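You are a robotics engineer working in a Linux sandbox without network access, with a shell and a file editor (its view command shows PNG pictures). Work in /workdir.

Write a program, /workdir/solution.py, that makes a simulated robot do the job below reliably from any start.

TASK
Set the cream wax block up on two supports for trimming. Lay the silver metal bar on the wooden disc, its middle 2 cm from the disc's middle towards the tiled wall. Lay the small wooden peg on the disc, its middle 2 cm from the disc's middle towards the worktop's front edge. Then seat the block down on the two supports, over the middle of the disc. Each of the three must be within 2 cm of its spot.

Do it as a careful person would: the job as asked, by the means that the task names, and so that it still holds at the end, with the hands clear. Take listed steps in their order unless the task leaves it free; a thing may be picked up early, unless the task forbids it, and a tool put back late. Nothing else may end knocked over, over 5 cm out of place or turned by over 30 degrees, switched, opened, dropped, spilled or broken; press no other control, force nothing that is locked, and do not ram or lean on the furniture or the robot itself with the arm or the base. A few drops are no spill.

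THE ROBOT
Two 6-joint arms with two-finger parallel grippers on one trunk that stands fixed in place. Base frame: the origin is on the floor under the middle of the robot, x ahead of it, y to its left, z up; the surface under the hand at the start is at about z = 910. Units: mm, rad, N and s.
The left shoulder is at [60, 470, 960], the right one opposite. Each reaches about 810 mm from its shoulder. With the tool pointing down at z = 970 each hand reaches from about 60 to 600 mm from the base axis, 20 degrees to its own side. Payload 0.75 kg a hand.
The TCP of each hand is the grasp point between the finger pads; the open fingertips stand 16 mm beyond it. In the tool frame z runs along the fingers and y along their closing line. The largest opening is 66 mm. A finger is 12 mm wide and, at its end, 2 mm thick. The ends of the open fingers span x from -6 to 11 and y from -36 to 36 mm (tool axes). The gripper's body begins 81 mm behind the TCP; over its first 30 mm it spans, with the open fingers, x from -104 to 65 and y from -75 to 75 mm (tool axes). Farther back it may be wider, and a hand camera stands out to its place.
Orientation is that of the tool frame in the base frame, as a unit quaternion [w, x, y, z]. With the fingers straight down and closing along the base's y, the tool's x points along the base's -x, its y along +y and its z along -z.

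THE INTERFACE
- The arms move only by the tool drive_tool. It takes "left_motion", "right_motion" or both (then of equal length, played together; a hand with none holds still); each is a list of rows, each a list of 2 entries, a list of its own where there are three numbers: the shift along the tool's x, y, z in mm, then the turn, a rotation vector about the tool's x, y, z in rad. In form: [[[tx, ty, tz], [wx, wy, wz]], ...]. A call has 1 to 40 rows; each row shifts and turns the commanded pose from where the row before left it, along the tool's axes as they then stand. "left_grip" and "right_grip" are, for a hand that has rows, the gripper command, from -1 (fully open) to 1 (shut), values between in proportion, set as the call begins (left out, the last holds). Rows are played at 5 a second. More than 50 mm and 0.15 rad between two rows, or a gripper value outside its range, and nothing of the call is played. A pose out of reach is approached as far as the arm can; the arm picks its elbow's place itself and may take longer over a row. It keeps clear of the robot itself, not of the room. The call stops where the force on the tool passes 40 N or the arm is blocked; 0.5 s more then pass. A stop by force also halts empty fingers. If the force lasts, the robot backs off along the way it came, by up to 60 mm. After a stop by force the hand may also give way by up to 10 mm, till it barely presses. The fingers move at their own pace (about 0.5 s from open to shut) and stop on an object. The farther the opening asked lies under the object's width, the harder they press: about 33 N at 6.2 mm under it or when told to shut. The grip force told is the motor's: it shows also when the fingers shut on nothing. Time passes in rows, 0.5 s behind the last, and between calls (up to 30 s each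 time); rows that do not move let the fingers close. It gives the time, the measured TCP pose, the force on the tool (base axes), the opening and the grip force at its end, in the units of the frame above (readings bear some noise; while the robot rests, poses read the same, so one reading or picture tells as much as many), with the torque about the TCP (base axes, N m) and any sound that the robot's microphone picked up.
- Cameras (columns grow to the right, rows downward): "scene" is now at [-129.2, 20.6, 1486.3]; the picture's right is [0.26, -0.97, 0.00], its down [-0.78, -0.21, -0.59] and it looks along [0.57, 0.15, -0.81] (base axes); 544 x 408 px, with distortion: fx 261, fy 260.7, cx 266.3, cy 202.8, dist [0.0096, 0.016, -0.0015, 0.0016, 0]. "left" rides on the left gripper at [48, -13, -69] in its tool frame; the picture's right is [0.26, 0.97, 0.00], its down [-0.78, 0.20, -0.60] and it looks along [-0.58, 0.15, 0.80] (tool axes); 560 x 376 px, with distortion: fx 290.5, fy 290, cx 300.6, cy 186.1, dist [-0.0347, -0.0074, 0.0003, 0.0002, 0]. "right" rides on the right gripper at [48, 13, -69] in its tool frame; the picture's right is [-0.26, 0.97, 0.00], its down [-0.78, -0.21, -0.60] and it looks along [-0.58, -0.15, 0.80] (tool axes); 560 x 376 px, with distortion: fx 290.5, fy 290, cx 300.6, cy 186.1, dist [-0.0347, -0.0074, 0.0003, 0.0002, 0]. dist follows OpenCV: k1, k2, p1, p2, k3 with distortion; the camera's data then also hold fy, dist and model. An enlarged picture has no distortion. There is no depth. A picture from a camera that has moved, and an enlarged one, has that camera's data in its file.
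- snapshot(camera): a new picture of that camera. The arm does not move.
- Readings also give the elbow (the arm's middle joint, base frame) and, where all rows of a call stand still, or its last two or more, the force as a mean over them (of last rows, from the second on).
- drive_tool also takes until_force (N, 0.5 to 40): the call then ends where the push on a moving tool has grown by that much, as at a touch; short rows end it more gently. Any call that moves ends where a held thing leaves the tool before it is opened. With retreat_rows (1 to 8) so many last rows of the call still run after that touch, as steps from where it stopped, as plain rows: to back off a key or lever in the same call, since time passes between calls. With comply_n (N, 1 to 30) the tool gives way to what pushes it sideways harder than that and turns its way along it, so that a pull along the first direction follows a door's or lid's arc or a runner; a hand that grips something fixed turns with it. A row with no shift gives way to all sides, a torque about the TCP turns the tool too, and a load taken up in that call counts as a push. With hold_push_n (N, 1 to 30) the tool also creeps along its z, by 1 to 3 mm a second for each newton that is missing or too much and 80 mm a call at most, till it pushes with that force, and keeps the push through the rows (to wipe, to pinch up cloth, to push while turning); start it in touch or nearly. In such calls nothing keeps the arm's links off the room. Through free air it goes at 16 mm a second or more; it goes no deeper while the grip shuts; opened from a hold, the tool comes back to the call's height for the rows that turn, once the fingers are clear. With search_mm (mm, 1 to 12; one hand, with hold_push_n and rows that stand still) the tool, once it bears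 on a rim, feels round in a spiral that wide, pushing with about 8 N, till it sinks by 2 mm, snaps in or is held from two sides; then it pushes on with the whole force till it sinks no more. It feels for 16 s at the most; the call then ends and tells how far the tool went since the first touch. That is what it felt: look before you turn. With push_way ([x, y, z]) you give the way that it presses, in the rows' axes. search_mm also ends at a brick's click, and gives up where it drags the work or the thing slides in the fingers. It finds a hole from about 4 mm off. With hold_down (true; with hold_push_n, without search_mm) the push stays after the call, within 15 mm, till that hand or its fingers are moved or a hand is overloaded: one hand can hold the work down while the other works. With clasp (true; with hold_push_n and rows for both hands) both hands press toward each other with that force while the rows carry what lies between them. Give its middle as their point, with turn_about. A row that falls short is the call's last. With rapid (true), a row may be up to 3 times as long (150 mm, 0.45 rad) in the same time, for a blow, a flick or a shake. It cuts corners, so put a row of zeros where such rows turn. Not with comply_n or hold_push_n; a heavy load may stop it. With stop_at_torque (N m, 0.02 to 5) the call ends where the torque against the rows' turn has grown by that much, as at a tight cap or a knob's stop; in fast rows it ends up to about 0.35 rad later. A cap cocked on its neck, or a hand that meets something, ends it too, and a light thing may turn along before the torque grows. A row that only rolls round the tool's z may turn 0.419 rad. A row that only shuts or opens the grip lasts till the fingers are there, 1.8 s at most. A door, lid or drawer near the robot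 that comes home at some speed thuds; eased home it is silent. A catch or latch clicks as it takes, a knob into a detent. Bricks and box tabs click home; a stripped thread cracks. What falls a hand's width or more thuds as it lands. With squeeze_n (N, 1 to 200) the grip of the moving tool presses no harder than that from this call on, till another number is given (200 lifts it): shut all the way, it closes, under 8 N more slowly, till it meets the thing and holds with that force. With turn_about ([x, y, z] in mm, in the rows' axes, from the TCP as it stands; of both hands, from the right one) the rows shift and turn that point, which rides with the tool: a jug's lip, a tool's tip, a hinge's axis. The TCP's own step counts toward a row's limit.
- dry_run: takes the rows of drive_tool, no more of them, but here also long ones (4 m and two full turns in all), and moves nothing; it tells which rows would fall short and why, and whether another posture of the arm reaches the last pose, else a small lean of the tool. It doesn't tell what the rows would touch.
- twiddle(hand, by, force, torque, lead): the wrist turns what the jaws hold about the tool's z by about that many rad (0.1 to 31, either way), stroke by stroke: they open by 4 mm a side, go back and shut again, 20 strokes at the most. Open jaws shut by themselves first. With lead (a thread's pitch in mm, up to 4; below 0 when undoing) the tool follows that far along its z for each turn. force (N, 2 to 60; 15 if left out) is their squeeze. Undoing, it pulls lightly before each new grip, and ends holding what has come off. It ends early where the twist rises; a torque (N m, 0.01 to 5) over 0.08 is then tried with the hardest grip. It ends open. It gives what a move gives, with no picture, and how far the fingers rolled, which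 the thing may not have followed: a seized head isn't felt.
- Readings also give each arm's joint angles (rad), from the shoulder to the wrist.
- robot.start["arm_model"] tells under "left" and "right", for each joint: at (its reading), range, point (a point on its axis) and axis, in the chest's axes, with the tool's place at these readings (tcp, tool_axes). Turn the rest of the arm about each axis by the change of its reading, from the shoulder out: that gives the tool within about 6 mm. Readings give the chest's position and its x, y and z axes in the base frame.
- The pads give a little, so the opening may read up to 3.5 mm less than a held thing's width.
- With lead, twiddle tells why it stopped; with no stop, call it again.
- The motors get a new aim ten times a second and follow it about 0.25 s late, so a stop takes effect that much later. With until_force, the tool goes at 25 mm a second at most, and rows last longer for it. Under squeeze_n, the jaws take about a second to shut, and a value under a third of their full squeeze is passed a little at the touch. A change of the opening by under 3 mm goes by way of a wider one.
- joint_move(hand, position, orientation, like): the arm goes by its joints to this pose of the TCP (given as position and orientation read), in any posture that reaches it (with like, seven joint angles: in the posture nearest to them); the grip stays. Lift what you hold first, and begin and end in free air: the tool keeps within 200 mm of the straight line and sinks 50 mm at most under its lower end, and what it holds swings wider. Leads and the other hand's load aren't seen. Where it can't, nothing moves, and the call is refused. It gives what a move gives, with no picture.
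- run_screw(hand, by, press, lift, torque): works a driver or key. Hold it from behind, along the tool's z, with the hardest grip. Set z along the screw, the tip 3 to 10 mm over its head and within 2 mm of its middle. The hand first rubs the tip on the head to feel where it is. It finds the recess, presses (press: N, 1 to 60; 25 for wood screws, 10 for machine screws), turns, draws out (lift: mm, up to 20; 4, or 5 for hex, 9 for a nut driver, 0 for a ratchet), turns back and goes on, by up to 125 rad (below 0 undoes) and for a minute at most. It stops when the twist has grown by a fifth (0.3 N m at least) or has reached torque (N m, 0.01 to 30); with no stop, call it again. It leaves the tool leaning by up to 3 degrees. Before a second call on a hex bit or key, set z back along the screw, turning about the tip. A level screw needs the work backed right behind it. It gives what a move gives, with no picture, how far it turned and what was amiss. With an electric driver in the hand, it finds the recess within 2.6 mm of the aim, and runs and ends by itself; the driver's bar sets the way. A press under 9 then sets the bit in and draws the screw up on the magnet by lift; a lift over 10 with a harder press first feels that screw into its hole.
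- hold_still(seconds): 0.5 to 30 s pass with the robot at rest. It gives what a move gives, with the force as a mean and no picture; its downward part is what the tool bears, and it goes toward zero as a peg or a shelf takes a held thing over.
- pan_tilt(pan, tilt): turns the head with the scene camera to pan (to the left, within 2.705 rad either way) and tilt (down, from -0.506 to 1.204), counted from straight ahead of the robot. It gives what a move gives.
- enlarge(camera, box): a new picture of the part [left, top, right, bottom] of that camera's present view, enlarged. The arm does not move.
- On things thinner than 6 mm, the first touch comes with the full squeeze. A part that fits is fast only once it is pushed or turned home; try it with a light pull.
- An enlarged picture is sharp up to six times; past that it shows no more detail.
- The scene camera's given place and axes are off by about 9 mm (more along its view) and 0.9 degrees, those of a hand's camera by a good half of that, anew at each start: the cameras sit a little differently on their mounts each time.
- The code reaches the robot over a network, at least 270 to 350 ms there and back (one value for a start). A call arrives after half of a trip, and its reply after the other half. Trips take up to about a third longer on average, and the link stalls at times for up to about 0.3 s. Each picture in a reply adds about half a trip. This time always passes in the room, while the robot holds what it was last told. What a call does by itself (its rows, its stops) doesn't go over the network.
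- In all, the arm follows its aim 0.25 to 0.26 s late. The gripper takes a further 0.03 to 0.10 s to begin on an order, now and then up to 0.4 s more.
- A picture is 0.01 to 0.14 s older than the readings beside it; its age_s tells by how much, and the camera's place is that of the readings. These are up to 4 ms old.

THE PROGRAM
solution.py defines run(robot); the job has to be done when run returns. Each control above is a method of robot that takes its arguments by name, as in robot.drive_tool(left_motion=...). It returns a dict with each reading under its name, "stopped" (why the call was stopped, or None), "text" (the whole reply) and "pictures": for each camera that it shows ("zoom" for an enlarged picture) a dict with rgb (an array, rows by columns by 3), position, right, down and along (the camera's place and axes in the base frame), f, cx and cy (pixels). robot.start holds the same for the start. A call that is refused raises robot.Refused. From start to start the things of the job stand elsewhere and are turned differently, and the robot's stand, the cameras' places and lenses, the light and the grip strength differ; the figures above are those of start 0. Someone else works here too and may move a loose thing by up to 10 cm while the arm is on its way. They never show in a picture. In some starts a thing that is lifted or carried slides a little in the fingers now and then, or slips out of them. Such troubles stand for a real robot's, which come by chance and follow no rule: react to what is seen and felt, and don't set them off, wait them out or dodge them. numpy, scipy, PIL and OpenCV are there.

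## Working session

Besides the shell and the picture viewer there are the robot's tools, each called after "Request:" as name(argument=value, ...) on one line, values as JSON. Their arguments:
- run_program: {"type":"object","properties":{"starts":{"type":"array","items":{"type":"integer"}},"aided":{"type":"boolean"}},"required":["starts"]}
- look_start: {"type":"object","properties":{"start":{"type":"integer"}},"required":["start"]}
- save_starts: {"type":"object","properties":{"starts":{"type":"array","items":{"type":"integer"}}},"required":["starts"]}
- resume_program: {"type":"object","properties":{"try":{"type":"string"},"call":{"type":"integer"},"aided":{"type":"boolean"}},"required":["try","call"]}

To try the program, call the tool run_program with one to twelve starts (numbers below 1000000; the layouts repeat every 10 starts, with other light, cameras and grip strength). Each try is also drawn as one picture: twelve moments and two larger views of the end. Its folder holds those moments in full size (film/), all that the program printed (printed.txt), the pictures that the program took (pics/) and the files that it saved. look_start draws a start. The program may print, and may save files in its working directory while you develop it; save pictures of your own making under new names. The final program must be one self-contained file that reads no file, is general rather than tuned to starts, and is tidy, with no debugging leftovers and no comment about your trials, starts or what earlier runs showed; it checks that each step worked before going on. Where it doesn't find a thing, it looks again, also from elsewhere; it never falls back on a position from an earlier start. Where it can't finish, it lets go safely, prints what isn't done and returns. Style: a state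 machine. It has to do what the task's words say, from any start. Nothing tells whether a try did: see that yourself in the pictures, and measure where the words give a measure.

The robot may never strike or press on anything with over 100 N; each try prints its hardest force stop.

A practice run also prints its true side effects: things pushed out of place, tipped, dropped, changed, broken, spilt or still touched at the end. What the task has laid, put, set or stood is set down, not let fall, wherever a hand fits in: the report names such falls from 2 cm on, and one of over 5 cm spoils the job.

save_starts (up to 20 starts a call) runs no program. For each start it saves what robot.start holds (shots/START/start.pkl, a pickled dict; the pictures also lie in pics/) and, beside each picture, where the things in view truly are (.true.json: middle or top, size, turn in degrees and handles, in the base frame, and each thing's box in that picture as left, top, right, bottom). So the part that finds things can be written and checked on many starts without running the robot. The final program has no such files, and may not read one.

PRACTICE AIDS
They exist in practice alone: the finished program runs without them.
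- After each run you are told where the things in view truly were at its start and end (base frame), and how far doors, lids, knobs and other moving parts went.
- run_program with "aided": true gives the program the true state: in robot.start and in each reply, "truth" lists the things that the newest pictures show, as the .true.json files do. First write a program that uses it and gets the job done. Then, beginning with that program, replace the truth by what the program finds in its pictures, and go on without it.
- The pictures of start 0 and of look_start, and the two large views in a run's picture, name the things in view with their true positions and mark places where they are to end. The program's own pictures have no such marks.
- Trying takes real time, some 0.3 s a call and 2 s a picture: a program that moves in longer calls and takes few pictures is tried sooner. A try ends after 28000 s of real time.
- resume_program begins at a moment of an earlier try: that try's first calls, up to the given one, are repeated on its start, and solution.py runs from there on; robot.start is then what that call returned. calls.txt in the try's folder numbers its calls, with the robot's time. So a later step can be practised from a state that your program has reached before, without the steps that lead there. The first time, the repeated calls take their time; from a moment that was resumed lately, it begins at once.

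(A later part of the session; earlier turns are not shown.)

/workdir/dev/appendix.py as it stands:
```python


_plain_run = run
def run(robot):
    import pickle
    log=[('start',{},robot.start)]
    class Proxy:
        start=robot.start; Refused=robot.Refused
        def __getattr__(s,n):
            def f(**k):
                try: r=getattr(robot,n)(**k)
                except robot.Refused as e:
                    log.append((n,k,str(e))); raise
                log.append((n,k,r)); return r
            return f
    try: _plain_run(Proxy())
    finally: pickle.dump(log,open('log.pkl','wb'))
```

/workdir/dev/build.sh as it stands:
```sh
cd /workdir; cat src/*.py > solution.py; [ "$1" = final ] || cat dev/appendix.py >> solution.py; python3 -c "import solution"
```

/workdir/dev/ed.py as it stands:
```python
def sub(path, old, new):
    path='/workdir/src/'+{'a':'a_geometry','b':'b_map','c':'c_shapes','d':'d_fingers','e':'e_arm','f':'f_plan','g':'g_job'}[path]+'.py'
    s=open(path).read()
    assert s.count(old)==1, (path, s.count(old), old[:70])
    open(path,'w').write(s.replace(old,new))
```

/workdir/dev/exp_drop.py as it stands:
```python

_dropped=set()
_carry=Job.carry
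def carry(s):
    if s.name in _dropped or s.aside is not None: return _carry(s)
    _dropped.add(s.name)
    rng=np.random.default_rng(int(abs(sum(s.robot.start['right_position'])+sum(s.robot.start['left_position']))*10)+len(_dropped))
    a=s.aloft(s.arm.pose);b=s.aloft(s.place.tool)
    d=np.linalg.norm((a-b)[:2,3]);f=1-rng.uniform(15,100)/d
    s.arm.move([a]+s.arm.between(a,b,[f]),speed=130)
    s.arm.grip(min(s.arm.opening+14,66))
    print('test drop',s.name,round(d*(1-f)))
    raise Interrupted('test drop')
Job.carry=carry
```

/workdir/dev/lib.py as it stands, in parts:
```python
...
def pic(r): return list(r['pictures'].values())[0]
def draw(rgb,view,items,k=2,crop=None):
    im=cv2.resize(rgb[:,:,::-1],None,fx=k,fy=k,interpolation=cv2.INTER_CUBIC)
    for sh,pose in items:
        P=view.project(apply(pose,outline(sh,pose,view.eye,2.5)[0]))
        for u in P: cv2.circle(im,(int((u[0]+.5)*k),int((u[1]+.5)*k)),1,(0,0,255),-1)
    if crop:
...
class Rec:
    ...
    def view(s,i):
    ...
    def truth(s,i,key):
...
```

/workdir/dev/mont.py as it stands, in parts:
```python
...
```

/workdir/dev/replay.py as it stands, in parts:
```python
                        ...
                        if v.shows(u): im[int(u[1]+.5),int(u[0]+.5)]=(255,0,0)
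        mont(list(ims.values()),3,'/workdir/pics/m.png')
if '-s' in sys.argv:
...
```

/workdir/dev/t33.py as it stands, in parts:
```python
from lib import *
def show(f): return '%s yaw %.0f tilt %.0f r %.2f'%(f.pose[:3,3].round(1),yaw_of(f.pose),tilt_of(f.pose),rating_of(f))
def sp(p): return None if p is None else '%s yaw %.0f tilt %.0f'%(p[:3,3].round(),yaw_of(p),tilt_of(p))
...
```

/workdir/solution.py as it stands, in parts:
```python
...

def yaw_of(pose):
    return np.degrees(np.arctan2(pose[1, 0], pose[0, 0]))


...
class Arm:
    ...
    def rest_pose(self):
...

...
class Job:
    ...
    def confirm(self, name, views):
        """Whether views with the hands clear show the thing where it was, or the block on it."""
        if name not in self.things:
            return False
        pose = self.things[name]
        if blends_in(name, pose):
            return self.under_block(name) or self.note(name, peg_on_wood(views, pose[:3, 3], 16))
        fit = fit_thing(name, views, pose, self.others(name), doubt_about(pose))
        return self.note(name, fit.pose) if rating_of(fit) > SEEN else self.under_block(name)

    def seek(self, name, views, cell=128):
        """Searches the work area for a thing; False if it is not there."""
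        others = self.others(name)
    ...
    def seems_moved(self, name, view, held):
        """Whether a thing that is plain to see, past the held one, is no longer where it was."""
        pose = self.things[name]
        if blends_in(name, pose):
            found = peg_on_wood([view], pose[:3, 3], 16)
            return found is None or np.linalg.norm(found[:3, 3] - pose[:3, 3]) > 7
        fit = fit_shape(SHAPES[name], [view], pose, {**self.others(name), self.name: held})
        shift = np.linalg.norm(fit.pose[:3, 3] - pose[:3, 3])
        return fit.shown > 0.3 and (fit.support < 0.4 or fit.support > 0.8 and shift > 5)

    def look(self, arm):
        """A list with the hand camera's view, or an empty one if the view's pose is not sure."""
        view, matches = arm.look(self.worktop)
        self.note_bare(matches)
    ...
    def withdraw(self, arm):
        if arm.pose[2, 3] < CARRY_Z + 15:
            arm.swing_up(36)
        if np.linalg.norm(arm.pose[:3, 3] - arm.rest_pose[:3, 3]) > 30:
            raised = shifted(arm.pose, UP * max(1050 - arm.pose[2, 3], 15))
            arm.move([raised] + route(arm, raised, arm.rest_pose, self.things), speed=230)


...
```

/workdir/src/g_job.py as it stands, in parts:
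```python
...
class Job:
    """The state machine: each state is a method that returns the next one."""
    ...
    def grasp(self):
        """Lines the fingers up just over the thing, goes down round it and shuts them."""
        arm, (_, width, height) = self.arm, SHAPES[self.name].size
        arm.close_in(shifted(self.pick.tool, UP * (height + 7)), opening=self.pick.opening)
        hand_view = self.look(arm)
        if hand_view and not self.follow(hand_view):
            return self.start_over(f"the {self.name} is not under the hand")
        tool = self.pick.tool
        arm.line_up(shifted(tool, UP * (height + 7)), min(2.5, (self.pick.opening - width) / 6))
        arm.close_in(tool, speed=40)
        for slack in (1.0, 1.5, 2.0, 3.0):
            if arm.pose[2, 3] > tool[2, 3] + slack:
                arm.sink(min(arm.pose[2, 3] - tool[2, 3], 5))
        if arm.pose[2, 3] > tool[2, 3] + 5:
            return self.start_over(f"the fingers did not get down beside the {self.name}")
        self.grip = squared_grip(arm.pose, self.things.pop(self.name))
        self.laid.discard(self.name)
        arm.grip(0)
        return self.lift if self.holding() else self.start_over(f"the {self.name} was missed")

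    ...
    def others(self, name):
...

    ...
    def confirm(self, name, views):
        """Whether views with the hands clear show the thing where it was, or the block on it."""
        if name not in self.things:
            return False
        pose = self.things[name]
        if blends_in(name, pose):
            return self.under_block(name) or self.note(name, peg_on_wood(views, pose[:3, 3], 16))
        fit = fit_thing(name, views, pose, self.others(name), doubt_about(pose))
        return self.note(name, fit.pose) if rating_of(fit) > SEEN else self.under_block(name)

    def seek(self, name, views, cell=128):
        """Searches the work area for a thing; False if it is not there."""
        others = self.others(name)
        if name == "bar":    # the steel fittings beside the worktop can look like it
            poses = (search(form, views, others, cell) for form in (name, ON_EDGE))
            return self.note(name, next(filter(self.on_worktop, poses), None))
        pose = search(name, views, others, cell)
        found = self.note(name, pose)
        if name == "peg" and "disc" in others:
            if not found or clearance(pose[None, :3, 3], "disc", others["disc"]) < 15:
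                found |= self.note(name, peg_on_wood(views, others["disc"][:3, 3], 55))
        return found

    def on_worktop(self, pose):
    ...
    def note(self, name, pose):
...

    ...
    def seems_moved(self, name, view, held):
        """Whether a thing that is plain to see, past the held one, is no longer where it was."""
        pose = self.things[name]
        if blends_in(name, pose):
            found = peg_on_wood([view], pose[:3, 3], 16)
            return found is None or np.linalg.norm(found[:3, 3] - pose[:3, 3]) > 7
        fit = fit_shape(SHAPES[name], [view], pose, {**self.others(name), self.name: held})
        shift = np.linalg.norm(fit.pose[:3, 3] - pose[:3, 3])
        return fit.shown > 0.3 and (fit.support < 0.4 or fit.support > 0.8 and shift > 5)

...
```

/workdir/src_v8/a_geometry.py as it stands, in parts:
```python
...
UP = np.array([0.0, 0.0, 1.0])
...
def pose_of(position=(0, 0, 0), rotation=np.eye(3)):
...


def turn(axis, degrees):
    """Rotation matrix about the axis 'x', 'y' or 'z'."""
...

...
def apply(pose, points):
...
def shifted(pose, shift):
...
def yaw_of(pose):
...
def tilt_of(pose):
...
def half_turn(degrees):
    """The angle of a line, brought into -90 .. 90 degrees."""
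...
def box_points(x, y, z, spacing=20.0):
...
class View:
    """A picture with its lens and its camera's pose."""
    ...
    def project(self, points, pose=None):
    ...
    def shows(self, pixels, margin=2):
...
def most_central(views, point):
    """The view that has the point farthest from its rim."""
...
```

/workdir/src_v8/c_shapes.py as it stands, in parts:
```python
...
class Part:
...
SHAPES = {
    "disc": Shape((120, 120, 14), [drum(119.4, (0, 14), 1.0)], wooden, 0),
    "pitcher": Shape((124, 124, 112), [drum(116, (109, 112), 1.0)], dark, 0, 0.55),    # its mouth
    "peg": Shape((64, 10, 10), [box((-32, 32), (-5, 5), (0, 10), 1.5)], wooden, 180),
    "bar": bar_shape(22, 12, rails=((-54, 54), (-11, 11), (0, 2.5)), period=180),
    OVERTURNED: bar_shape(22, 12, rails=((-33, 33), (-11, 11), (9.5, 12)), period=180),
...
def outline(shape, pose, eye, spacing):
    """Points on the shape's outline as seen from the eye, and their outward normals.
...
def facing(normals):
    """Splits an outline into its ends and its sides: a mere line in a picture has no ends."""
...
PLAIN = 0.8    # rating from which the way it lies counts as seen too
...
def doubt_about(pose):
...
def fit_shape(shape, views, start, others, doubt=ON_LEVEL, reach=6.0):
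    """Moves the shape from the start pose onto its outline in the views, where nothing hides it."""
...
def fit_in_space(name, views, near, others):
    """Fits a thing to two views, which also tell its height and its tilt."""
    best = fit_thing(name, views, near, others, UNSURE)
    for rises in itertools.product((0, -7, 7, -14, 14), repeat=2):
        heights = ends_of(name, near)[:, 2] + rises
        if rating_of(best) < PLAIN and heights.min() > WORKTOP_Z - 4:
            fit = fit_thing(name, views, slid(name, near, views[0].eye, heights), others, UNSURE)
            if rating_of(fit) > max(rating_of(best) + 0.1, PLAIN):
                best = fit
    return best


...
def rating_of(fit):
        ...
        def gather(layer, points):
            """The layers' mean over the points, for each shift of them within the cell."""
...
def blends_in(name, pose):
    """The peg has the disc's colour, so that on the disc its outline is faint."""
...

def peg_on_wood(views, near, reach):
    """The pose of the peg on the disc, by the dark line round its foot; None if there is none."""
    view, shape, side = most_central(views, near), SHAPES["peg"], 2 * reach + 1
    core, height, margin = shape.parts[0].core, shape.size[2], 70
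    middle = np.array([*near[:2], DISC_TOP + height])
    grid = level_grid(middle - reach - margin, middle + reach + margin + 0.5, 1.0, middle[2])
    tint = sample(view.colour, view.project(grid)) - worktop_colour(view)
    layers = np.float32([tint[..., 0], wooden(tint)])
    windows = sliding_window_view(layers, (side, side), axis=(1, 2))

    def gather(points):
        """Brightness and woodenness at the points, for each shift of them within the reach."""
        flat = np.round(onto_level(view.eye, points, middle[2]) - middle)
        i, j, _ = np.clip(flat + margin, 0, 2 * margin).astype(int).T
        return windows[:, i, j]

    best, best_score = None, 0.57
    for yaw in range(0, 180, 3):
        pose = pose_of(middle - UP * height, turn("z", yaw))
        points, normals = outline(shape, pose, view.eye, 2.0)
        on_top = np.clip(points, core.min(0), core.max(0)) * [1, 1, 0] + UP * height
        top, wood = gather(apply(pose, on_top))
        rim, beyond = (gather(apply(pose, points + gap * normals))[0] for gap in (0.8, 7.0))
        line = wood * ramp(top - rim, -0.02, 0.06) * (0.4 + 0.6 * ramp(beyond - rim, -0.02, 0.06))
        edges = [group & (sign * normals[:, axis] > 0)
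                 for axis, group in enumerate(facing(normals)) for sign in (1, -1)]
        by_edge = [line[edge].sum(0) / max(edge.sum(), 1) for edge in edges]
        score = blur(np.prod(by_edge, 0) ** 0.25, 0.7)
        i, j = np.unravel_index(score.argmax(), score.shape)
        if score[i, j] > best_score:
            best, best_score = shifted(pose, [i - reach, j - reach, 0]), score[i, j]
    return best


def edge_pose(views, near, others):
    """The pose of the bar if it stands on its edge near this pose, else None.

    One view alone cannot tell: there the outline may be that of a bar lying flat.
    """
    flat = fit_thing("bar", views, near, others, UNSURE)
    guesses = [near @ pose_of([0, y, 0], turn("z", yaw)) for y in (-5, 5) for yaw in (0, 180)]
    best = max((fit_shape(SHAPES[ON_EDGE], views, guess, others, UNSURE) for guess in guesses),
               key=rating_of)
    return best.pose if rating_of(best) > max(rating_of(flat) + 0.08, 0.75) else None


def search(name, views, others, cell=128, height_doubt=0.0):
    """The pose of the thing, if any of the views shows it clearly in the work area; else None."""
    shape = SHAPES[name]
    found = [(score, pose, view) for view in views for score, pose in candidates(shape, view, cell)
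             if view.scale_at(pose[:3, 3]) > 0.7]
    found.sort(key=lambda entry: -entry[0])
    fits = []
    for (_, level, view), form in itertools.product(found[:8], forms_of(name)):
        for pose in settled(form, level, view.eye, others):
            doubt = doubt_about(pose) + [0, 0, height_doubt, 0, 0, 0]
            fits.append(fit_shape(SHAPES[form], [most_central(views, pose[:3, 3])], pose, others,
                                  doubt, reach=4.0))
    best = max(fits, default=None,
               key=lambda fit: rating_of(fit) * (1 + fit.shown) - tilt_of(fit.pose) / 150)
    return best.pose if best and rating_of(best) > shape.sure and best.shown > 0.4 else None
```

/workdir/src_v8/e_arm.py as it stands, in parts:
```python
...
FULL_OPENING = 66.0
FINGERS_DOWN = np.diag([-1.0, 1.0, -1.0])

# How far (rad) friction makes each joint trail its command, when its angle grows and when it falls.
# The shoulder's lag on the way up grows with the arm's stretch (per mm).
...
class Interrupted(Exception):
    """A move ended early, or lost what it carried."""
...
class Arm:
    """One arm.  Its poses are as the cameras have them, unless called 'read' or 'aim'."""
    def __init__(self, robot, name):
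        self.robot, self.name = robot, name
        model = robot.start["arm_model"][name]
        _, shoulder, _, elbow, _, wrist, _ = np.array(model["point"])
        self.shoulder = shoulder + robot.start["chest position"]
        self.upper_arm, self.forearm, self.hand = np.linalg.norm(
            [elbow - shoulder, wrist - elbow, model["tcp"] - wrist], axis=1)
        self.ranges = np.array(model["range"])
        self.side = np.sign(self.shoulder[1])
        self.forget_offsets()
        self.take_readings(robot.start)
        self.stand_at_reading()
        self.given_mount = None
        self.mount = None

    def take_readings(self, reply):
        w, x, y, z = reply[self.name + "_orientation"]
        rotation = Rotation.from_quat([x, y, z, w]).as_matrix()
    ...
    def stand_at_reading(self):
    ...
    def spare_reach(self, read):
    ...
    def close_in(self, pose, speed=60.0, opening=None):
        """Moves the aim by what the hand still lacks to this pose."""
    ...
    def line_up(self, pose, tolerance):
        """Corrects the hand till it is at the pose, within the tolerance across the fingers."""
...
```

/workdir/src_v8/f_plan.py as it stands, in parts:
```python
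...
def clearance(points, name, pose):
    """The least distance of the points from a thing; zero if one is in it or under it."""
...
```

```bash
cd /workdir; export OMP_NUM_THREADS=1; awk '/^203 t/{p=1} p' runs/024_start84/trace.txt | sed -n 3,14p | cut -c1-170; cat > dev/t38.py <<'E'
from lib import *
src=open('/workdir/src/c_shapes.py').read();a=src.index('def peg_on_wood');b=src.index('def edge_pose')
exec(src[a:b].replace('def peg_on_wood','def pw').replace('return best\n','return best,best_score,view\n').replace('0.57','0.3'))
def sp(p): return None if p is None else '%s yaw %.0f tilt %.0f'%(p[:3,3].round(),yaw_of(p),tilt_of(p))
ims=[]
for a in sys.argv[1:]:
    run,c=a.split(':');c=int(c);r=Rec(run);st=[s for s in r.states if s['call']==c][0]
    nx=[s for s in r.states if s['call']==c+6];o={a:p for a,p in (nx[0] if nx else st)['things'].items() if a!='peg'}
    views=[r.view(c+i) for i in range(1,7)]
    t=r.truth(c+6,'peg');td=r.truth(c+6,'lid');true=np.array(t[0])-td[0]+o['disc'][:3,3]+[0,0,2]
    p=search('peg',views,o);f=None if p is None else fit_shape(SHAPES['peg'],[most_central(views,p[:3,3])],p,o,doubt_about(p),4.0)
    q,s,v=pw(views,o['disc'][:3,3],55);g=None if q is None else fit_shape(SHAPES['peg'],[v],q,o,reach=3.0)
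    print(a,'true',true.round(),half_turn(t[1]+90)%180,'| search',sp(p),f and '%.2f'%rating_of(f),p is not None and 'line %.2f'%pw(views,p[:3,3],2)[1],'| wood',sp(q),'%.2f'%s,g and 'r %.2f'%rating_of(g),'| at true %.2f'%pw(views,true,3)[1])
    ims.append(cv2.resize(draw(v.rgb,v,[(SHAPES['peg'],x) for x in(p,q) if x is not None] or [(SHAPES['disc'],o['disc'])],2,(400,300)),(320,240)))
while len(ims)%4: ims.append(ims[0]*0)
cv2.imwrite('/workdir/pics/m.png',np.vstack([np.hstack(ims[i:i+4]) for i in range(0,len(ims),4)]))
E
cd dev; python3 t38.py 024_start85:96 024_start85:114 024_start85:130 021_start76:71 021_start76:142 021_start72:162 013_start49:74 013_start48:98 013_start48:146 013_start43:71 024_start84:162 021_start74:110
```

```text
   204 l n26 [620.7 186.3 1004.3] (h-98 l30 r15) lag [2.9 -0.0 4.0] w 65.6 F [-7.8, 1.9, 0.7]
   206 look l 180 [-8.7 -8.8 -5.0 3.1 -2.9 -1.7]
    thing [624.4 138.6 924.4] yaw 82 pitch 0 roll 5 pick [625.1 182.9 954.5] (h-98 l28 r15) rel (h180 l28 r20)
206 t494 grasp 
   207 l n4 [623.6 183.7 967.6] (h-98 l28 r13) lag [2.4 1.6 -3.0] w 45.6 F [-8.7, 3.6, 1.1]
   208 look l 112 [-9.1 -8.6 -5.0 3.2 -2.8 -2.1]
   209 l n1 [624.7 182.3 971.6] (h-98 l28 r15) lag [2.3 1.6 -5.8] w 45.6 F [-2.7, 2.0, -9.1]
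   210 l n4 [624.1 181.6 957.0] (h-98 l28 r15) lag [0.0 0.0 0.0] w 45.6 F [-21.4, 6.0, -6.4]
Stopped in 'grasp': stopped in row 5 (left hand): the force on the tool passed its limit at 40 N (the readings are from after the stop); the commanded pose is now the mea
210 t502 recover 
Looking again: the move went wrong.
   211 l n4 [622.7 182.6 993.7] (h-98 l29 r18) lag [-0.6 0.7 1.1] w 45.6 F [-1.2, 0.8, -9.0]
024_start85:96 true [398.  -2. 924.] 92.0 | search [467.  35. 924.] yaw 89 tilt 0 0.62 line 0.38 | wood [374.  19. 924.] yaw 105 tilt 0 0.57 r 0.54 | at true 0.64
024_start85:114 true [398.  -2. 924.] 92.0 | search [467.  35. 924.] yaw 89 tilt 0 0.72 line 0.40 | wood [374.  19. 924.] yaw 105 tilt 0 0.57 r 0.62 | at true 0.63
024_start85:130 true [400.  -0. 924.] 90.0 | search [399.  -1. 924.] yaw 92 tilt 0 0.84 line 0.64 | wood [400.   1. 924.] yaw 84 tilt 0 0.61 r 0.84 | at true 0.63
021_start76:71 true [542. 119. 924.] 9.0 | search None None False | wood [540. 118. 924.] yaw 78 tilt 0 0.70 r 0.66 | at true 0.72
021_start76:142 true [552. 116. 924.] 105.0 | search [611. 119. 924.] yaw 100 tilt 0 0.76 line 0.30 | wood [550. 116. 924.] yaw 99 tilt 0 0.65 r 0.64 | at true 0.66
021_start72:162 true [569. 178. 924.] 101.0 | search [568. 176. 924.] yaw 101 tilt 0 0.78 line 0.71 | wood [568. 177. 924.] yaw 102 tilt 0 0.71 r 0.79 | at true 0.71
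013_start49:74 true [446.  12. 924.] 86.0 | search None None False | wood [445.  13. 924.] yaw 84 tilt 0 0.64 r 0.86 | at true 0.64
013_start48:98 true [486. 138. 924.] 2.0 | search None None False | wood [484. 137. 924.] yaw 114 tilt 0 0.75 r 0.73 | at true 0.66
013_start48:146 true [506. 122. 924.] 135.0 | search None None False | wood [505. 122. 924.] yaw 96 tilt 0 0.67 r 0.83 | at true 0.67
013_start43:71 true [468.  52. 918.] 69.0 | search [470.  53. 917.] yaw 67 tilt 14 1.00 line 0.30 | wood [435.  93. 924.] yaw 150 tilt 0 0.52 r 0.52 | at true 0.30
024_start84:162 true [596. 139. 924.] 97.0 | search [595. 139. 924.] yaw 97 tilt 0 0.97 line 0.74 | wood [596. 139. 924.] yaw 93 tilt 0 0.72 r 0.97 | at true 0.72
021_start74:110 true [507. 123. 910.] 96.0 | search [507. 122. 910.] yaw 97 tilt 0 1.00 line 0.30 | wood [538. 118. 924.] yaw 135 tilt 0 0.50 r 0.34 | at true 0.30
```

View /workdir/pics/m.png

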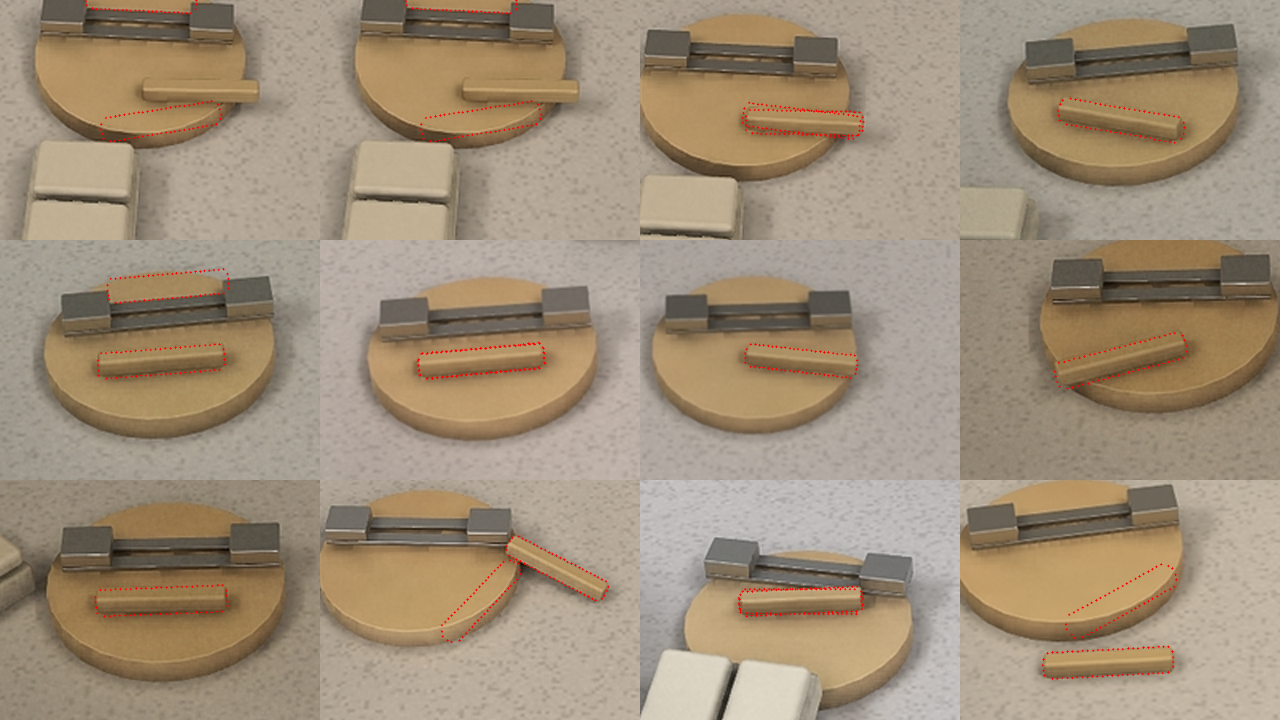

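```bash
cd /workdir/dev; export OMP_NUM_THREADS=1; cat > t39.py <<'E'
from lib import *
R=[]
for f in sorted(glob.glob('/workdir/runs/02[2-4]*/log.pkl')):
    log=pickle.load(open(f,'rb'))
    class Ro: start=log[0][2]
    arms={n:Arm(Ro,n) for n in('left','right')}
    for i,(n,k,r) in enumerate(log):
        if n!='drive_tool' or isinstance(r,str): continue
        h='left' if 'left_motion' in k else 'right';a=arms[h];a.take_readings(r)
        s=a.spare_reach(a.read);F=np.array(r[h+'_contact_force'])
        R.append((s,np.linalg.norm(F)))
        if r['stopped'] and 'force' in r['stopped'] or np.linalg.norm(F)>36: print(f[14:25],i,h,'spare %.0f'%s,F,a.read[:3,3],np.round(r[h+'_joint angles'],2).tolist(),bool(r['stopped']))
R=np.array(R)
for lo,hi in zip([0,5,10,15,20,30,50,100,200],[5,10,15,20,30,50,100,200,900]):
    m=R[(R[:,0]>=lo)&(R[:,0]<hi),1]
    if len(m):print(lo,hi,len(m),np.percentile(m,[50,90,100]))
E
python3 t39.py | cut -c1-200 | tail -40
```

```text
022_start76 39 left spare 16 [ 33.8 -16.    6.8] [538.3 134.1 998.2] [0.47, 0.77, 0.0, 0.65, 0.44, 1.56, -1.65] False
023_start82 39 left spare 22 [ 35.9 -10.2   5.9] [589.1 204.  997.8] [0.29, 0.75, 0.0, 0.74, 0.54, 1.46, -1.52] False
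023_start82 44 left spare 26 [ 34.6 -11.6   4.2] [586.4 166.2 972. ] [0.35, 0.78, 0.0, 0.78, 0.56, 1.35, -1.52] False
024_start84 78 left spare 29 [ 34.2 -13.5   2. ] [622.1 115.3 961.8] [0.42, 0.81, 0.0, 0.81, 0.57, 1.0, -1.06] False
024_start84 169 left spare 17 [ 36.2 -14.7   6.8] [602.6 151.3 998.8] [0.37, 0.79, 0.0, 0.68, 0.54, 1.31, -1.18] False
024_start84 172 left spare 32 [ 34.  -11.6   2.9] [603.  150.9 970.4] [0.38, 0.75, 0.0, 0.85, 0.56, 1.16, -1.18] False
024_start84 210 left spare 10 [-21.4   6.   -6.4] [633.5 190.4 962. ] [0.3, 0.91, 0.0, 0.56, 0.51, 1.36, -1.44] True
024_start84 237 left spare 10 [-16.9   4.1  -4.6] [634.4 191.2 956.8] [0.3, 0.92, 0.0, 0.55, 0.5, 1.36, -1.44] True
024_start84 261 left spare 8 [-7.4  2.1 -2.1] [633.6 190.2 958.3] [0.3, 0.93, 0.0, 0.52, 0.5, 1.38, -1.43] True
024_start84 276 left spare 10 [-20.5   5.4  -5.3] [634.  191.4 961.8] [0.3, 0.91, 0.0, 0.55, 0.5, 1.36, -1.44] True
024_start84 290 left spare 10 [ 37.9 -11.2   4.5] [634.2 190.6 958.1] [0.3, 0.92, 0.0, 0.55, 0.5, 1.36, -1.45] False
024_start84 291 left spare 10 [-27.8   8.3  -6.5] [633.6 191.1 959.5] [0.3, 0.91, 0.0, 0.57, 0.5, 1.35, -1.45] True
0 5 16 [18.71 32.62 35.74]
5 10 15 [27.3  34.   39.78]
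10 15 5 [29.73 34.21 34.32]
15 20 8 [30.36 38.5  39.66]
20 30 60 [26.98 33.31 37.78]
30 50 362 [19.11 31.27 36.04]
50 100 539 [15.55 24.45 29.84]
100 200 312 [ 9.39 18.28 23.91]
200 900 290 [12.36 14.06 17.04]
```

```bash
cd /workdir; export OMP_NUM_THREADS=1; PYTHONPATH=dev python3 - <<'E'
from ed import sub
sub('g','''        arm.close_in(shifted(self.pick.tool, UP * (height + 7)), opening=self.pick.opening)
''','''        over = self.things[self.name][:3, 2] * (height + 7)
        arm.close_in(shifted(self.pick.tool, over), opening=self.pick.opening)
''')
sub('g','''        arm.line_up(shifted(tool, UP * (height + 7)), min(''','''        arm.line_up(shifted(tool, over), min(''')
sub('g','''        """Lines the fingers up just over the thing, goes down round it and shuts them."""''',
'''        """Lines the fingers up just over the thing, goes down along its sides and shuts them."""''')
sub('g','''        found = self.note(name, pose)
        if name == "peg" and "disc" in others:
            if not found or clearance(pose[None, :3, 3], "disc", others["disc"]) < 15:
                found |= self.note(name, peg_on_wood(views, others["disc"][:3, 3], 55))
        return found
''','''        if pose is None and name == "peg" and "disc" in others:
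            quarters = apply(others["disc"], box_points((-26, 26), (-26, 26), (0, 0), 52))
            pose = peg_on_wood(views, quarters, 28)
        return self.note(name, pose)
''')
sub('g','peg_on_wood(views, pose[:3, 3], 16))','peg_on_wood(views, [pose[:3, 3]], 16))')
sub('g','peg_on_wood([view], pose[:3, 3], 16)','peg_on_wood([view], [pose[:3, 3]], 16)')
sub('c','''def peg_on_wood(views, near, reach):
    """The pose of the peg on the disc, by the dark line round its foot; None if there is none."""
    view, shape, side = most_central(views, near), SHAPES["peg"], 2 * reach + 1
''','''def foot_line(view, near, reach):
    """The best match, near a point of the disc, for the dark line round the peg: score and pose."""
    shape, side = SHAPES["peg"], 2 * reach + 1
''')
sub('c','''    best, best_score = None, 0.57
''','''    best_score, best = 0.0, None
''')
sub('c','''            best, best_score = shifted(pose, [i - reach, j - reach, 0]), score[i, j]
    return best
''','''            best_score, best = score[i, j], shifted(pose, [i - reach, j - reach, 0])
    return best_score, best


def peg_on_wood(views, places, reach):
    """The pose of the peg on the disc, within the reach of one of the places; else None."""
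    score, pose = max((foot_line(most_central(views, near), near, reach) for near in places),
                      key=lambda match: match[0])
    return pose if score > 0.57 else None
''')
sub('c','''    return best.pose if best and rating_of(best) > shape.sure and best.shown > 0.4 else None
''','''    if best is None or best.shown < 0.4:
        return None
    sure = PLAIN if blends_in(name, best.pose) else shape.sure
    return best.pose if rating_of(best) > sure else None
''')
sub('e','''                self.stand_at_reading()
                raise Interrupted(reply["stopped"])
''','''                self.stand_at_reading()
                arrived = np.linalg.norm(self.read[:3, 3] - aims[-1][:3, 3]) < 6
                if arrived and self.spare_reach(self.read) < STRETCHED:
                    return
                raise Interrupted(reply["stopped"])
''')
sub('e','''FINGERS_DOWN = np.diag([-1.0, 1.0, -1.0])
''','''FINGERS_DOWN = np.diag([-1.0, 1.0, -1.0])
STRETCHED = 30.0    # with less reach to spare, friction alone can read as a force that stops a move
''')
E
sh dev/build.sh; awk 'length>100{print FILENAME": "FNR}' src/*.py; cat > dev/t38.py <<'E'
from lib import *
def sp(p): return None if p is None else '%s yaw %.0f tilt %.0f'%(p[:3,3].round(),yaw_of(p),tilt_of(p))
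for a in sys.argv[1:]:
    run,c=a.split(':');c=int(c);r=Rec(run);st=[s for s in r.states if s['call']==c][0]
    nx=[s for s in r.states if s['call']==c+6];o={a:p for a,p in (nx[0] if nx else st)['things'].items() if a!='peg'}
    views=[r.view(c+i) for i in range(1,7)]
    t=r.truth(c+6,'peg');td=r.truth(c+6,'lid');true=np.array(t[0])-td[0]+o['disc'][:3,3]+[0,0,2]
    j=Job.__new__(Job);j.things=dict(o);j.seek('peg',views)
    qs=apply(o["disc"], box_points((-26, 26), (-26, 26), (0, 0), 52))
    print(a,'true',true.round(),sp(j.things.get('peg')),['%.2f'%foot_line(most_central(views,q),q,28)[0] for q in qs])
E
cd dev; python3 t38.py 024_start85:96 024_start85:114 024_start85:130 021_start76:71 021_start76:142 021_start72:162 013_start49:74 013_start48:98 013_start48:146 013_start43:71 024_start84:162 021_start74:110
```

```text
024_start85:96 true [398.  -2. 924.] None ['0.55', '0.47', '0.44', '0.46']
024_start85:114 true [398.  -2. 924.] None ['0.55', '0.47', '0.44', '0.46']
024_start85:130 true [400.  -0. 924.] [399.  -1. 924.] yaw 92 tilt 0 ['0.63', '0.47', '0.43', '0.46']
021_start76:71 true [542. 119. 924.] [540. 118. 924.] yaw 78 tilt 0 ['0.70', '0.66', '0.42', '0.42']
021_start76:142 true [552. 116. 924.] [550. 116. 924.] yaw 99 tilt 0 ['0.65', '0.53', '0.40', '0.40']
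021_start72:162 true [569. 178. 924.] [568. 177. 924.] yaw 102 tilt 0 ['0.71', '0.62', '0.36', '0.38']
013_start49:74 true [446.  12. 924.] [445.  13. 924.] yaw 84 tilt 0 ['0.65', '0.48', '0.45', '0.42']
013_start48:98 true [486. 138. 924.] [485. 137. 924.] yaw 114 tilt 0 ['0.52', '0.68', '0.42', '0.44']
013_start48:146 true [506. 122. 924.] [505. 122. 924.] yaw 93 tilt 0 ['0.69', '0.67', '0.43', '0.43']
013_start43:71 true [468.  52. 918.] [470.  53. 917.] yaw 67 tilt 14 ['0.52', '0.40', '0.46', '0.46']
024_start84:162 true [596. 139. 924.] [595. 139. 924.] yaw 97 tilt 0 ['0.51', '0.37', '0.72', '0.72']
021_start74:110 true [507. 123. 910.] [507. 122. 910.] yaw 97 tilt 0 ['0.51', '0.50', '0.27', '0.45']
```

```bash
cd /workdir/dev; export OMP_NUM_THREADS=1; python3 - <<'E'
from lib import *
r=Rec('024_start85');c=96;views=[r.view(c+i) for i in range(1,7)]
true=np.array([398.,-2,924]);print(views[0].eye)
for k,v in enumerate(views):
    if v.shows(v.project(true)):
        print(k,v.project(true))
        for d in [(0,0),(0.5,0),(0,.5),(0,3),(0,6),(0,9),(0,15),(0,-9),(5,0),(-5,0)]:
            s,p=foot_line(v,true+[*d,0],20);print(d,'%.2f'%s,p[:2,3],round(yaw_of(p)))
sh=SHAPES['peg']
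for y in(-2,7):
    P,N=outline(sh,pose_of([398,y,924],turn('z',92)),views[0].eye,2.0);e=facing(N)[0];print(np.c_[P[e],N[e]])
E
```

```text
[-111.89    9.34 1488.02]
1 [333.01 182.32]
(0, 0) 0.64 [396.   1.] 93
(0.5, 0) 0.63 [395.5   1. ] 93
(0, 0.5) 0.63 [396.    0.5] 93
(0, 3) 0.65 [396.   1.] 93
(0, 6) 0.65 [396.   1.] 93
(0, 9) 0.55 [396.   0.] 93
(0, 15) 0.54 [397.   1.] 84
(0, -9) 0.62 [396.   1.] 93
(5, 0) 0.64 [396.   1.] 93
(-5, 0) 0.64 [396.   1.] 93
4 [329.39 401.53]
(0, 0) 0.66 [396.   0.] 93
(0.5, 0) 0.67 [395.5   0. ] 93
(0, 0.5) 0.66 [396.    0.5] 93
(0, 3) 0.66 [396.   0.] 93
(0, 6) 0.67 [396.   0.] 93
(0, 9) 0.62 [396.   0.] 93
(0, 15) 0.61 [396.   0.] 93
(0, -9) 0.66 [396.   0.] 93
(5, 0) 0.66 [396.   0.] 93
(-5, 0) 0.66 [396.   0.] 93
[[-31.99  -2.15   8.66  -0.99   0.     0.11]
 [-31.99   0.56   8.66  -0.99   0.     0.11]
 [-31.99   3.26   8.66  -0.99   0.     0.11]
 [-31.99   3.68   5.79  -0.99   0.12   0.  ]
 [-31.99   3.68   2.82  -0.99   0.12   0.  ]
 [ 32.     3.5    1.74   1.     0.    -0.  ]
 [ 32.     3.5    4.72   1.     0.    -0.  ]
 [ 32.     3.5    7.7    1.     0.    -0.  ]
 [ 32.     1.52   8.5    1.     0.     0.  ]
 [ 32.    -1.2    8.5    1.     0.     0.  ]]
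[[-31.99  -2.15   8.64  -1.     0.     0.09]
 [-31.99   0.56   8.64  -1.     0.     0.09]
 [-31.99   3.27   8.64  -1.     0.     0.09]
 [-31.99   3.65   5.78  -1.     0.1    0.  ]
 [-31.99   3.65   2.81  -1.     0.1    0.  ]
 [ 32.     3.53   1.71   1.     0.02  -0.  ]
 [ 32.     3.53   4.69   1.     0.02  -0.  ]
 [ 32.     3.53   7.67   1.     0.02  -0.  ]
 [ 32.     1.54   8.53   1.     0.     0.02]
 [ 32.    -1.17   8.53   1.     0.     0.02]]
```

```bash
cd /workdir/dev; export OMP_NUM_THREADS=1; grep -l pegs.pkl *.py; python3 - <<'E'
import pickle
P=pickle.load(open('pegs.pkl','rb'));print(len(P),[type(x) for x in P[0]]);print([ (p[0],p[1]) if not hasattr(p[1],'keys') else p[0] for p in P][:40])
E
grep -h -B3 -A8 "pegs.pkl" t1[0-9].py t2*.py | cut -c1-220 | head -40
```

```text
t11.py
t12.py
t14.py
t16.py
t18.py
36 [<class 'str'>, <class 'int'>, <class 'str'>, <class 'numpy.ndarray'>, <class 'dict'>, <class 'numpy.ndarray'>, <class 'dict'>]
[('007_start22', 66), ('007_start22', 80), ('007_start23', 60), ('007_start23', 73), ('007_start24', 73), ('007_start24', 87), ('008_start21', 60), ('008_start21', 75), ('008_start25', 59), ('008_start25', 74), ('008_start26', 62), ('008_start26', 76), ('008_start27', 60), ('008_start27', 74), ('008_start28', 60), ('008_start28', 75), ('008_start29', 62), ('008_start29', 83), ('009_start27', 58), ('009_start27', 81), ('009_start27', 118), ('009_start27', 130), ('009_start28', 57), ('009_start28', 69), ('009_start30', 56), ('009_start30', 69), ('009_start34', 87), ('009_start34', 102), ('010_start35', 58), ('010_start35', 98), ('010_start35', 118), ('010_start35', 139), ('010_start39', 61), ('010_start39', 81), ('010_start39', 104), ('010_start39', 126)]
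    im=rgb[max(c[1]-100,0):c[1]+110,max(c[0]-130,0):c[0]+130,::-1].copy()
    cv2.putText(im,'%s %d %s'%(d[4:],i,who),(2,12),0,.4,(0,0,255),1);ims.append(im)
mont(ims,7,'/workdir/pics/m.png')
pickle.dump([(d,i,who,rgb,v.__dict__,disc,oth) for d,i,who,rgb,v,disc,oth in out],open('/workdir/dev/pegs.pkl','wb'))
--
from lib import *
data=pickle.load(open('/workdir/dev/pegs.pkl','rb'))
def mk(dd):
    v=View.__new__(View);v.__dict__.update(dd);return v
def peg_on_disc(view, disc, others, P):
    length,width,height=SHAPES['peg'].size
    middle=disc[:3,3]*[1,1,0]+UP*(DISC_TOP+height)
    grid=level_grid(middle-100,middle+100.5,1.0,middle[2])
    pixels=view.project(grid)
    light=sample(view.colour[...,0],pixels)
--
from lib import *
data=pickle.load(open('/workdir/dev/pegs.pkl','rb'))
def mk(dd):
    v=View.__new__(View);v.__dict__.update(dd);return v
def peg_on_disc(view, disc, others, P):
    shape=SHAPES['peg']
    length,width,height=shape.size
    middle=disc[:3,3]*[1,1,0]+UP*(DISC_TOP+height)
    grid=level_grid(middle-105,middle+105.5,1.0,middle[2])
    pixels=view.project(grid)
--
from lib import *
data=pickle.load(open('/workdir/dev/pegs.pkl','rb'))
def mk(dd):
    v=View.__new__(View);v.__dict__.update(dd);return v
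def peg_on_disc(view, disc, others, P):
    shape=SHAPES['peg']
    length,width,height=shape.size
    middle=disc[:3,3]*[1,1,0]+UP*(DISC_TOP+height)
    grid=level_grid(middle-105,middle+105.5,1.0,middle[2])
    pixels=view.project(grid)
--
from lib import *
import lib
```

```bash
cd /workdir/dev; export OMP_NUM_THREADS=1; cat > t40.py <<'E'
from lib import *
import os
src=open('/workdir/src/c_shapes.py').read();src=src[src.index('def foot_line'):src.index('def peg_on_wood')]
def quarters(d): return apply(d, box_points((-26, 26), (-26, 26), (0, 0), 52))
if not os.path.exists('pegset.pkl'):
    POS=[];NEG=[]
    for d,i,who,rgb,dd,disc,oth in pickle.load(open('pegs.pkl','rb')):
        v=View.__new__(View);v.__dict__.update(dd)
        s,p=max((foot_line(v,q,28) for q in quarters(disc)),key=lambda m:m[0])
        print(d,i,who,'%.2f'%s,(p[:2,3]-disc[:2,3]).round(),end='; ')
        if s>.6 : POS.append((d,dd,p))
        elif s<.56: NEG.append((d,dd,disc))
    for a in '024_start85:96 024_start85:114 024_start85:130 021_start76:71 021_start76:142 021_start72:162 013_start49:74 013_start48:98 013_start48:146 024_start84:162 013_start43:71 021_start74:110 021_start70:74 021_start72:84 021_start70:33 013_start48:33 021_start77:31'.split():
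        run,c=a.split(':');c=int(c);r=Rec(run);st=[s for s in r.states if s['call']==c][0];disc=st['things']['disc']
        views=[r.view(c+i) for i in range(1,7)];true=np.array(r.truth(c+6,'peg')[0])-r.truth(c+6,'lid')[0]+disc[:3,3]+[0,0,2]
        if true[2]>922: v=most_central(views,true);POS.append((a,v.__dict__,foot_line(v,true,3)[1]))
        else: NEG.append((a,most_central(views,disc[:3,3]).__dict__,disc))
    for f in sorted(glob.glob('/workdir/runs/*/hover.pkl')):
        log=pickle.load(open(f[:-9]+'log.pkl','rb'))
        for i,things,held,c,pose,_ in pickle.load(open(f,'rb')):
            v=View(pic(log[c][2]));v.pose=pose;POS.append((f[14:25]+'h',v.__dict__,foot_line(v,things['peg'][:3,3],18)[1]))
    pickle.dump((POS,NEG),open('pegset.pkl','wb'))
POS,NEG=pickle.load(open('pegset.pkl','rb'))
def mk(dd):
    v=View.__new__(View);v.__dict__.update(dd);return v
RIM='rim, beyond = (gather(apply(pose, points + gap * normals))[0] for gap in (0.8, 7.0))'
two=lambda a,b:(RIM,'a,b,beyond=(gather(apply(pose, points + gap * normals))[0] for gap in (%s,%s, 7.0));rim=np.minimum(a,b)'%(a,b))
W=lambda e:('np.prod(by_edge, 0) ** 0.25','np.prod(by_edge[:2],0)**%s*np.prod(by_edge[2:],0)**%s'%(e,.5-e))
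for name,subs in eval(sys.argv[1]).items():
    s=src
    for a,b in subs: assert a in s;s=s.replace(a,b)
    exec(s);rng=np.random.default_rng(0);P=[];bad=0
    for d,dd,p in POS:
        for _ in range(3):
            sc,q=foot_line(mk(dd),p[:3,3]+rng.uniform(-12,12,3),16);P.append(sc);bad+=np.linalg.norm((q-p)[:3,3])>4
    N=[max(foot_line(mk(dd),q,28)[0] for q in quarters(disc)) for d,dd,disc in NEG]
    print('\n',name,len(P),len(N),'bad',bad,'pos',np.percentile(P,[0,2,10,50]).round(2).tolist(),'neg',np.percentile(N,[50,90,100]).round(2).tolist())
E
time python3 t40.py "dict(base=[],two=[two(0.2,1.3)],w=[W(.18)],both=[two(0.2,1.3),W(.18)])"
```

```text
007_start22 66 confirm 0.68 [-21.  -2.]; 007_start22 80 aim 0.49 [-50. -34.]; 007_start23 60 confirm 0.78 [-21.   0.]; 007_start23 73 aim 0.83 [-24.   0.]; 007_start24 73 confirm 0.72 [-19.  -2.]; 007_start24 87 aim 0.52 [-54.  21.]; 008_start21 60 confirm 0.73 [-13.  -2.]; 008_start21 75 aim 0.80 [-18.  -4.]; 008_start25 59 confirm 0.79 [-22.   3.]; 008_start25 74 aim 0.76 [-22.   3.]; 008_start26 62 confirm 0.69 [-23.  -3.]; 008_start26 76 aim 0.53 [-50. -32.]; 008_start27 60 confirm 0.72 [-22.  -0.]; 008_start27 74 aim 0.65 [-27.   1.]; 008_start28 60 confirm 0.72 [-21.  -2.]; 008_start28 75 aim 0.66 [-20.  -2.]; 008_start29 62 confirm 0.71 [-23.   1.]; 008_start29 83 aim 0.90 [-23.   1.]; 009_start27 58 confirm 0.69 [-20.   0.]; 009_start27 81 aim 0.71 [-20.   0.]; 009_start27 118 confirm 0.71 [-20.   1.]; 009_start27 130 aim 0.74 [-26.   2.]; 009_start28 57 confirm 0.67 [-22.  -2.]; 009_start28 69 aim 0.71 [-23.  -1.]; 009_start30 56 confirm 0.69 [-21.  -1.]; 009_start30 69 aim 0.71 [-22.  -1.]; 009_start34 87 confirm 0.69 [-22.  -5.]; 009_start34 102 aim 0.84 [-24.  -5.]; 010_start35 58 confirm 0.73 [-33.  -6.];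 010_start35 98 confirm 0.71 [-18.  11.]; 010_start35 118 confirm 0.70 [-20.  -5.]; 010_start35 139 confirm 0.77 [-24.  -3.]; 010_start39 61 confirm 0.84 [-25.   2.]; 010_start39 81 confirm 0.76 [-25.  10.]; 010_start39 104 confirm 0.78 [-24.  -5.]; 010_start39 126 confirm 0.79 [-30.   3.]; 
 base 165 10 bad 5 pos [0.54, 0.62, 0.64, 0.71] neg [0.51, 0.53, 0.55]

 two 165 10 bad 2 pos [0.66, 0.69, 0.7, 0.77] neg [0.55, 0.58, 0.59]

 w 165 10 bad 3 pos [0.54, 0.6, 0.62, 0.68] neg [0.46, 0.51, 0.52]

 both 165 10 bad 6 pos [0.64, 0.64, 0.67, 0.74] neg [0.52, 0.55, 0.57]
real	0m54.239s
user	0m50.826s
sys	0m3.356s
```

```bash
cd /workdir; export OMP_NUM_THREADS=1; PYTHONPATH=dev python3 - <<'E'
from ed import sub
sub('c','''        rim, beyond = (gather(apply(pose, points + gap * normals))[0] for gap in (0.8, 7.0))
''','''        *rims, beyond = (gather(apply(pose, points + gap * normals))[0] for gap in (0.2, 1.3, 7))
        rim = np.minimum(*rims)
''')
sub('c','score > 0.57','score > 0.62')
E
cd dev; python3 - <<'E'
from lib import *
ims=[];last=None
for d,i,who,rgb,dd,disc,oth in pickle.load(open('pegs.pkl','rb')):
    v=View.__new__(View);v.__dict__.update(dd)
    if who=='confirm': last=foot_line(v,disc[:3,3]-[20,0,0],16)[1];continue
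    s,p=foot_line(v,last[:3,3],16);f=fit_shape(SHAPES['peg'],[v],last,{k:x for k,x in oth.items() if k!='peg'})
    print(d,i,'%.2f'%s,(p-last)[:2,3],'shown %.2f'%f.shown,list(oth))
    if d in('007_start22','007_start24','008_start26','008_start27'): ims.append(cv2.resize(draw(rgb,v,[(SHAPES['peg'],last)],2,(400,300)),(320,240)))
for f in sorted(glob.glob('/workdir/runs/*/hover.pkl')):
    log=pickle.load(open(f[:-9]+'log.pkl','rb'))
    for i,things,held,c,pose,_ in pickle.load(open(f,'rb')):
        v=View(pic(log[c][2]));v.pose=pose;last=things.pop('peg');s,p=foot_line(v,last[:3,3],16)
        print(f[14:25],'%.2f'%s,(p-last)[:2,3],'shown %.2f'%fit_shape(SHAPES['peg'],[v],last,{**things,'block':held}).shown)
cv2.imwrite('/workdir/pics/m.png',np.hstack(ims))
E
```

```text
007_start22 80 0.41 [-16.  15.] shown 0.56 ['pitcher', 'bar', 'peg', 'block']
007_start23 73 0.86 [-2.  0.] shown 0.79 ['pitcher', 'bar', 'peg', 'block']
007_start24 87 0.45 [-3.  0.] shown 0.60 ['pitcher', 'bar', 'peg', 'block']
008_start21 75 0.93 [-5. -2.] shown 1.00 ['pitcher', 'bar', 'peg', 'block']
008_start25 74 0.82 [0. 0.] shown 0.79 ['pitcher', 'bar', 'peg', 'block']
008_start26 76 0.58 [-2. -1.] shown 0.56 ['pitcher', 'bar', 'peg', 'block']
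008_start27 74 0.69 [0. 0.] shown 1.00 ['pitcher', 'bar', 'peg', 'block']
008_start28 75 0.74 [ 1. -1.] shown 1.00 ['pitcher', 'bar', 'peg', 'block']
008_start29 83 0.94 [1. 0.] shown 1.00 ['pitcher', 'bar', 'peg', 'block']
009_start27 81 0.74 [0. 0.] shown 1.00 ['pitcher', 'bar', 'peg', 'block']
009_start27 130 0.75 [-6.  1.] shown 0.77 ['pitcher', 'bar', 'peg', 'block']
009_start28 69 0.72 [-1.  1.] shown 0.73 ['pitcher', 'bar', 'peg', 'block']
009_start30 69 0.76 [-1.  1.] shown 1.00 ['pitcher', 'bar', 'peg', 'block']
009_start34 102 0.87 [-2.  0.] shown 0.58 ['pitcher', 'bar', 'peg', 'block']
022_start71 0.84 [-1.  0.] shown 1.00
022_start73 0.71 [0. 1.] shown 0.80
022_start75 0.91 [-1.  0.] shown 0.73
022_start76 0.88 [0. 0.] shown 0.58
022_start77 0.87 [-3.  1.] shown 0.94
022_start78 0.69 [0. 1.] shown 0.69
023_start80 0.77 [0. 0.] shown 1.00
023_start81 0.86 [-2.  0.] shown 1.00
023_start82 0.81 [12. -2.] shown 1.00
023_start84 0.85 [ 5. -3.] shown 1.00
023_start87 0.73 [-4.  1.] shown 1.00
023_start89 0.87 [-1.  0.] shown 1.00
```

View /workdir/pics/m.png

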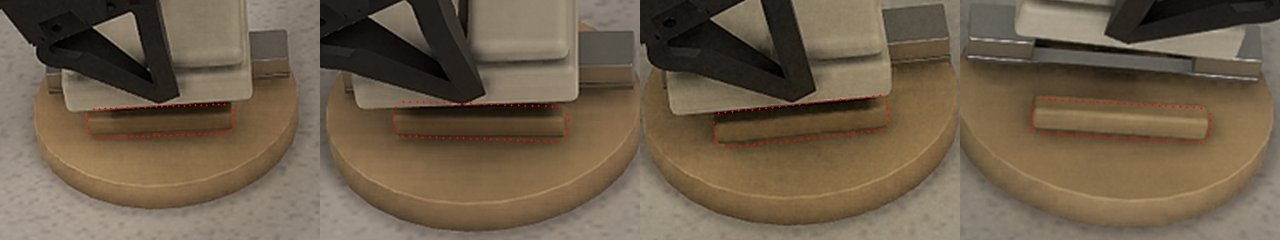

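```bash
cd /workdir; PYTHONPATH=dev python3 - <<'E'
from ed import sub
sub('g','''        if blends_in(name, pose):
            found = peg_on_wood([view], [pose[:3, 3]], 16)
            return found is None or np.linalg.norm(found[:3, 3] - pose[:3, 3]) > 7
        fit = fit_shape(SHAPES[name], [view], pose, {**self.others(name), self.name: held})
        shift = np.linalg.norm(fit.pose[:3, 3] - pose[:3, 3])
        return fit.shown > 0.3 and (fit.support < 0.4 or fit.support > 0.8 and shift > 5)
''','''        fit = fit_shape(SHAPES[name], [view], pose, {**self.others(name), self.name: held})
        if blends_in(name, pose):
            found = peg_on_wood([view], [pose[:3, 3]], 16)
            return fit.shown > 0.9 if found is None else distance(found, pose) > 8
        elsewhere = fit.support > 0.8 and distance(fit.pose, pose) > 5
        return fit.shown > 0.3 and (fit.support < 0.4 or elsewhere)
''')
sub('g','np.linalg.norm(arm.pose[:3, 3] - arm.rest_pose[:3, 3]) > 30','distance(arm.pose, arm.rest_pose) > 30')
sub('e','''                arrived = np.linalg.norm(self.read[:3, 3] - aims[-1][:3, 3]) < 6
                if arrived and self.spare_reach(self.read) < STRETCHED:
''','''                if distance(self.read, aims[-1]) < 6 and self.spare_reach(self.read) < STRETCHED:
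''')
sub('a','''def yaw_of(pose):''','''def distance(first, second):
    return np.linalg.norm(first[:3, 3] - second[:3, 3])


def yaw_of(pose):''')
E
rm -rf src_v9; cp -r src src_v9; cat src/*.py dev/exp_drop.py dev/appendix.py > solution.py; python3 -c "import solution"; awk 'length>100{print FILENAME": "FNR}' src/*.py
```

```text
(no output)
```

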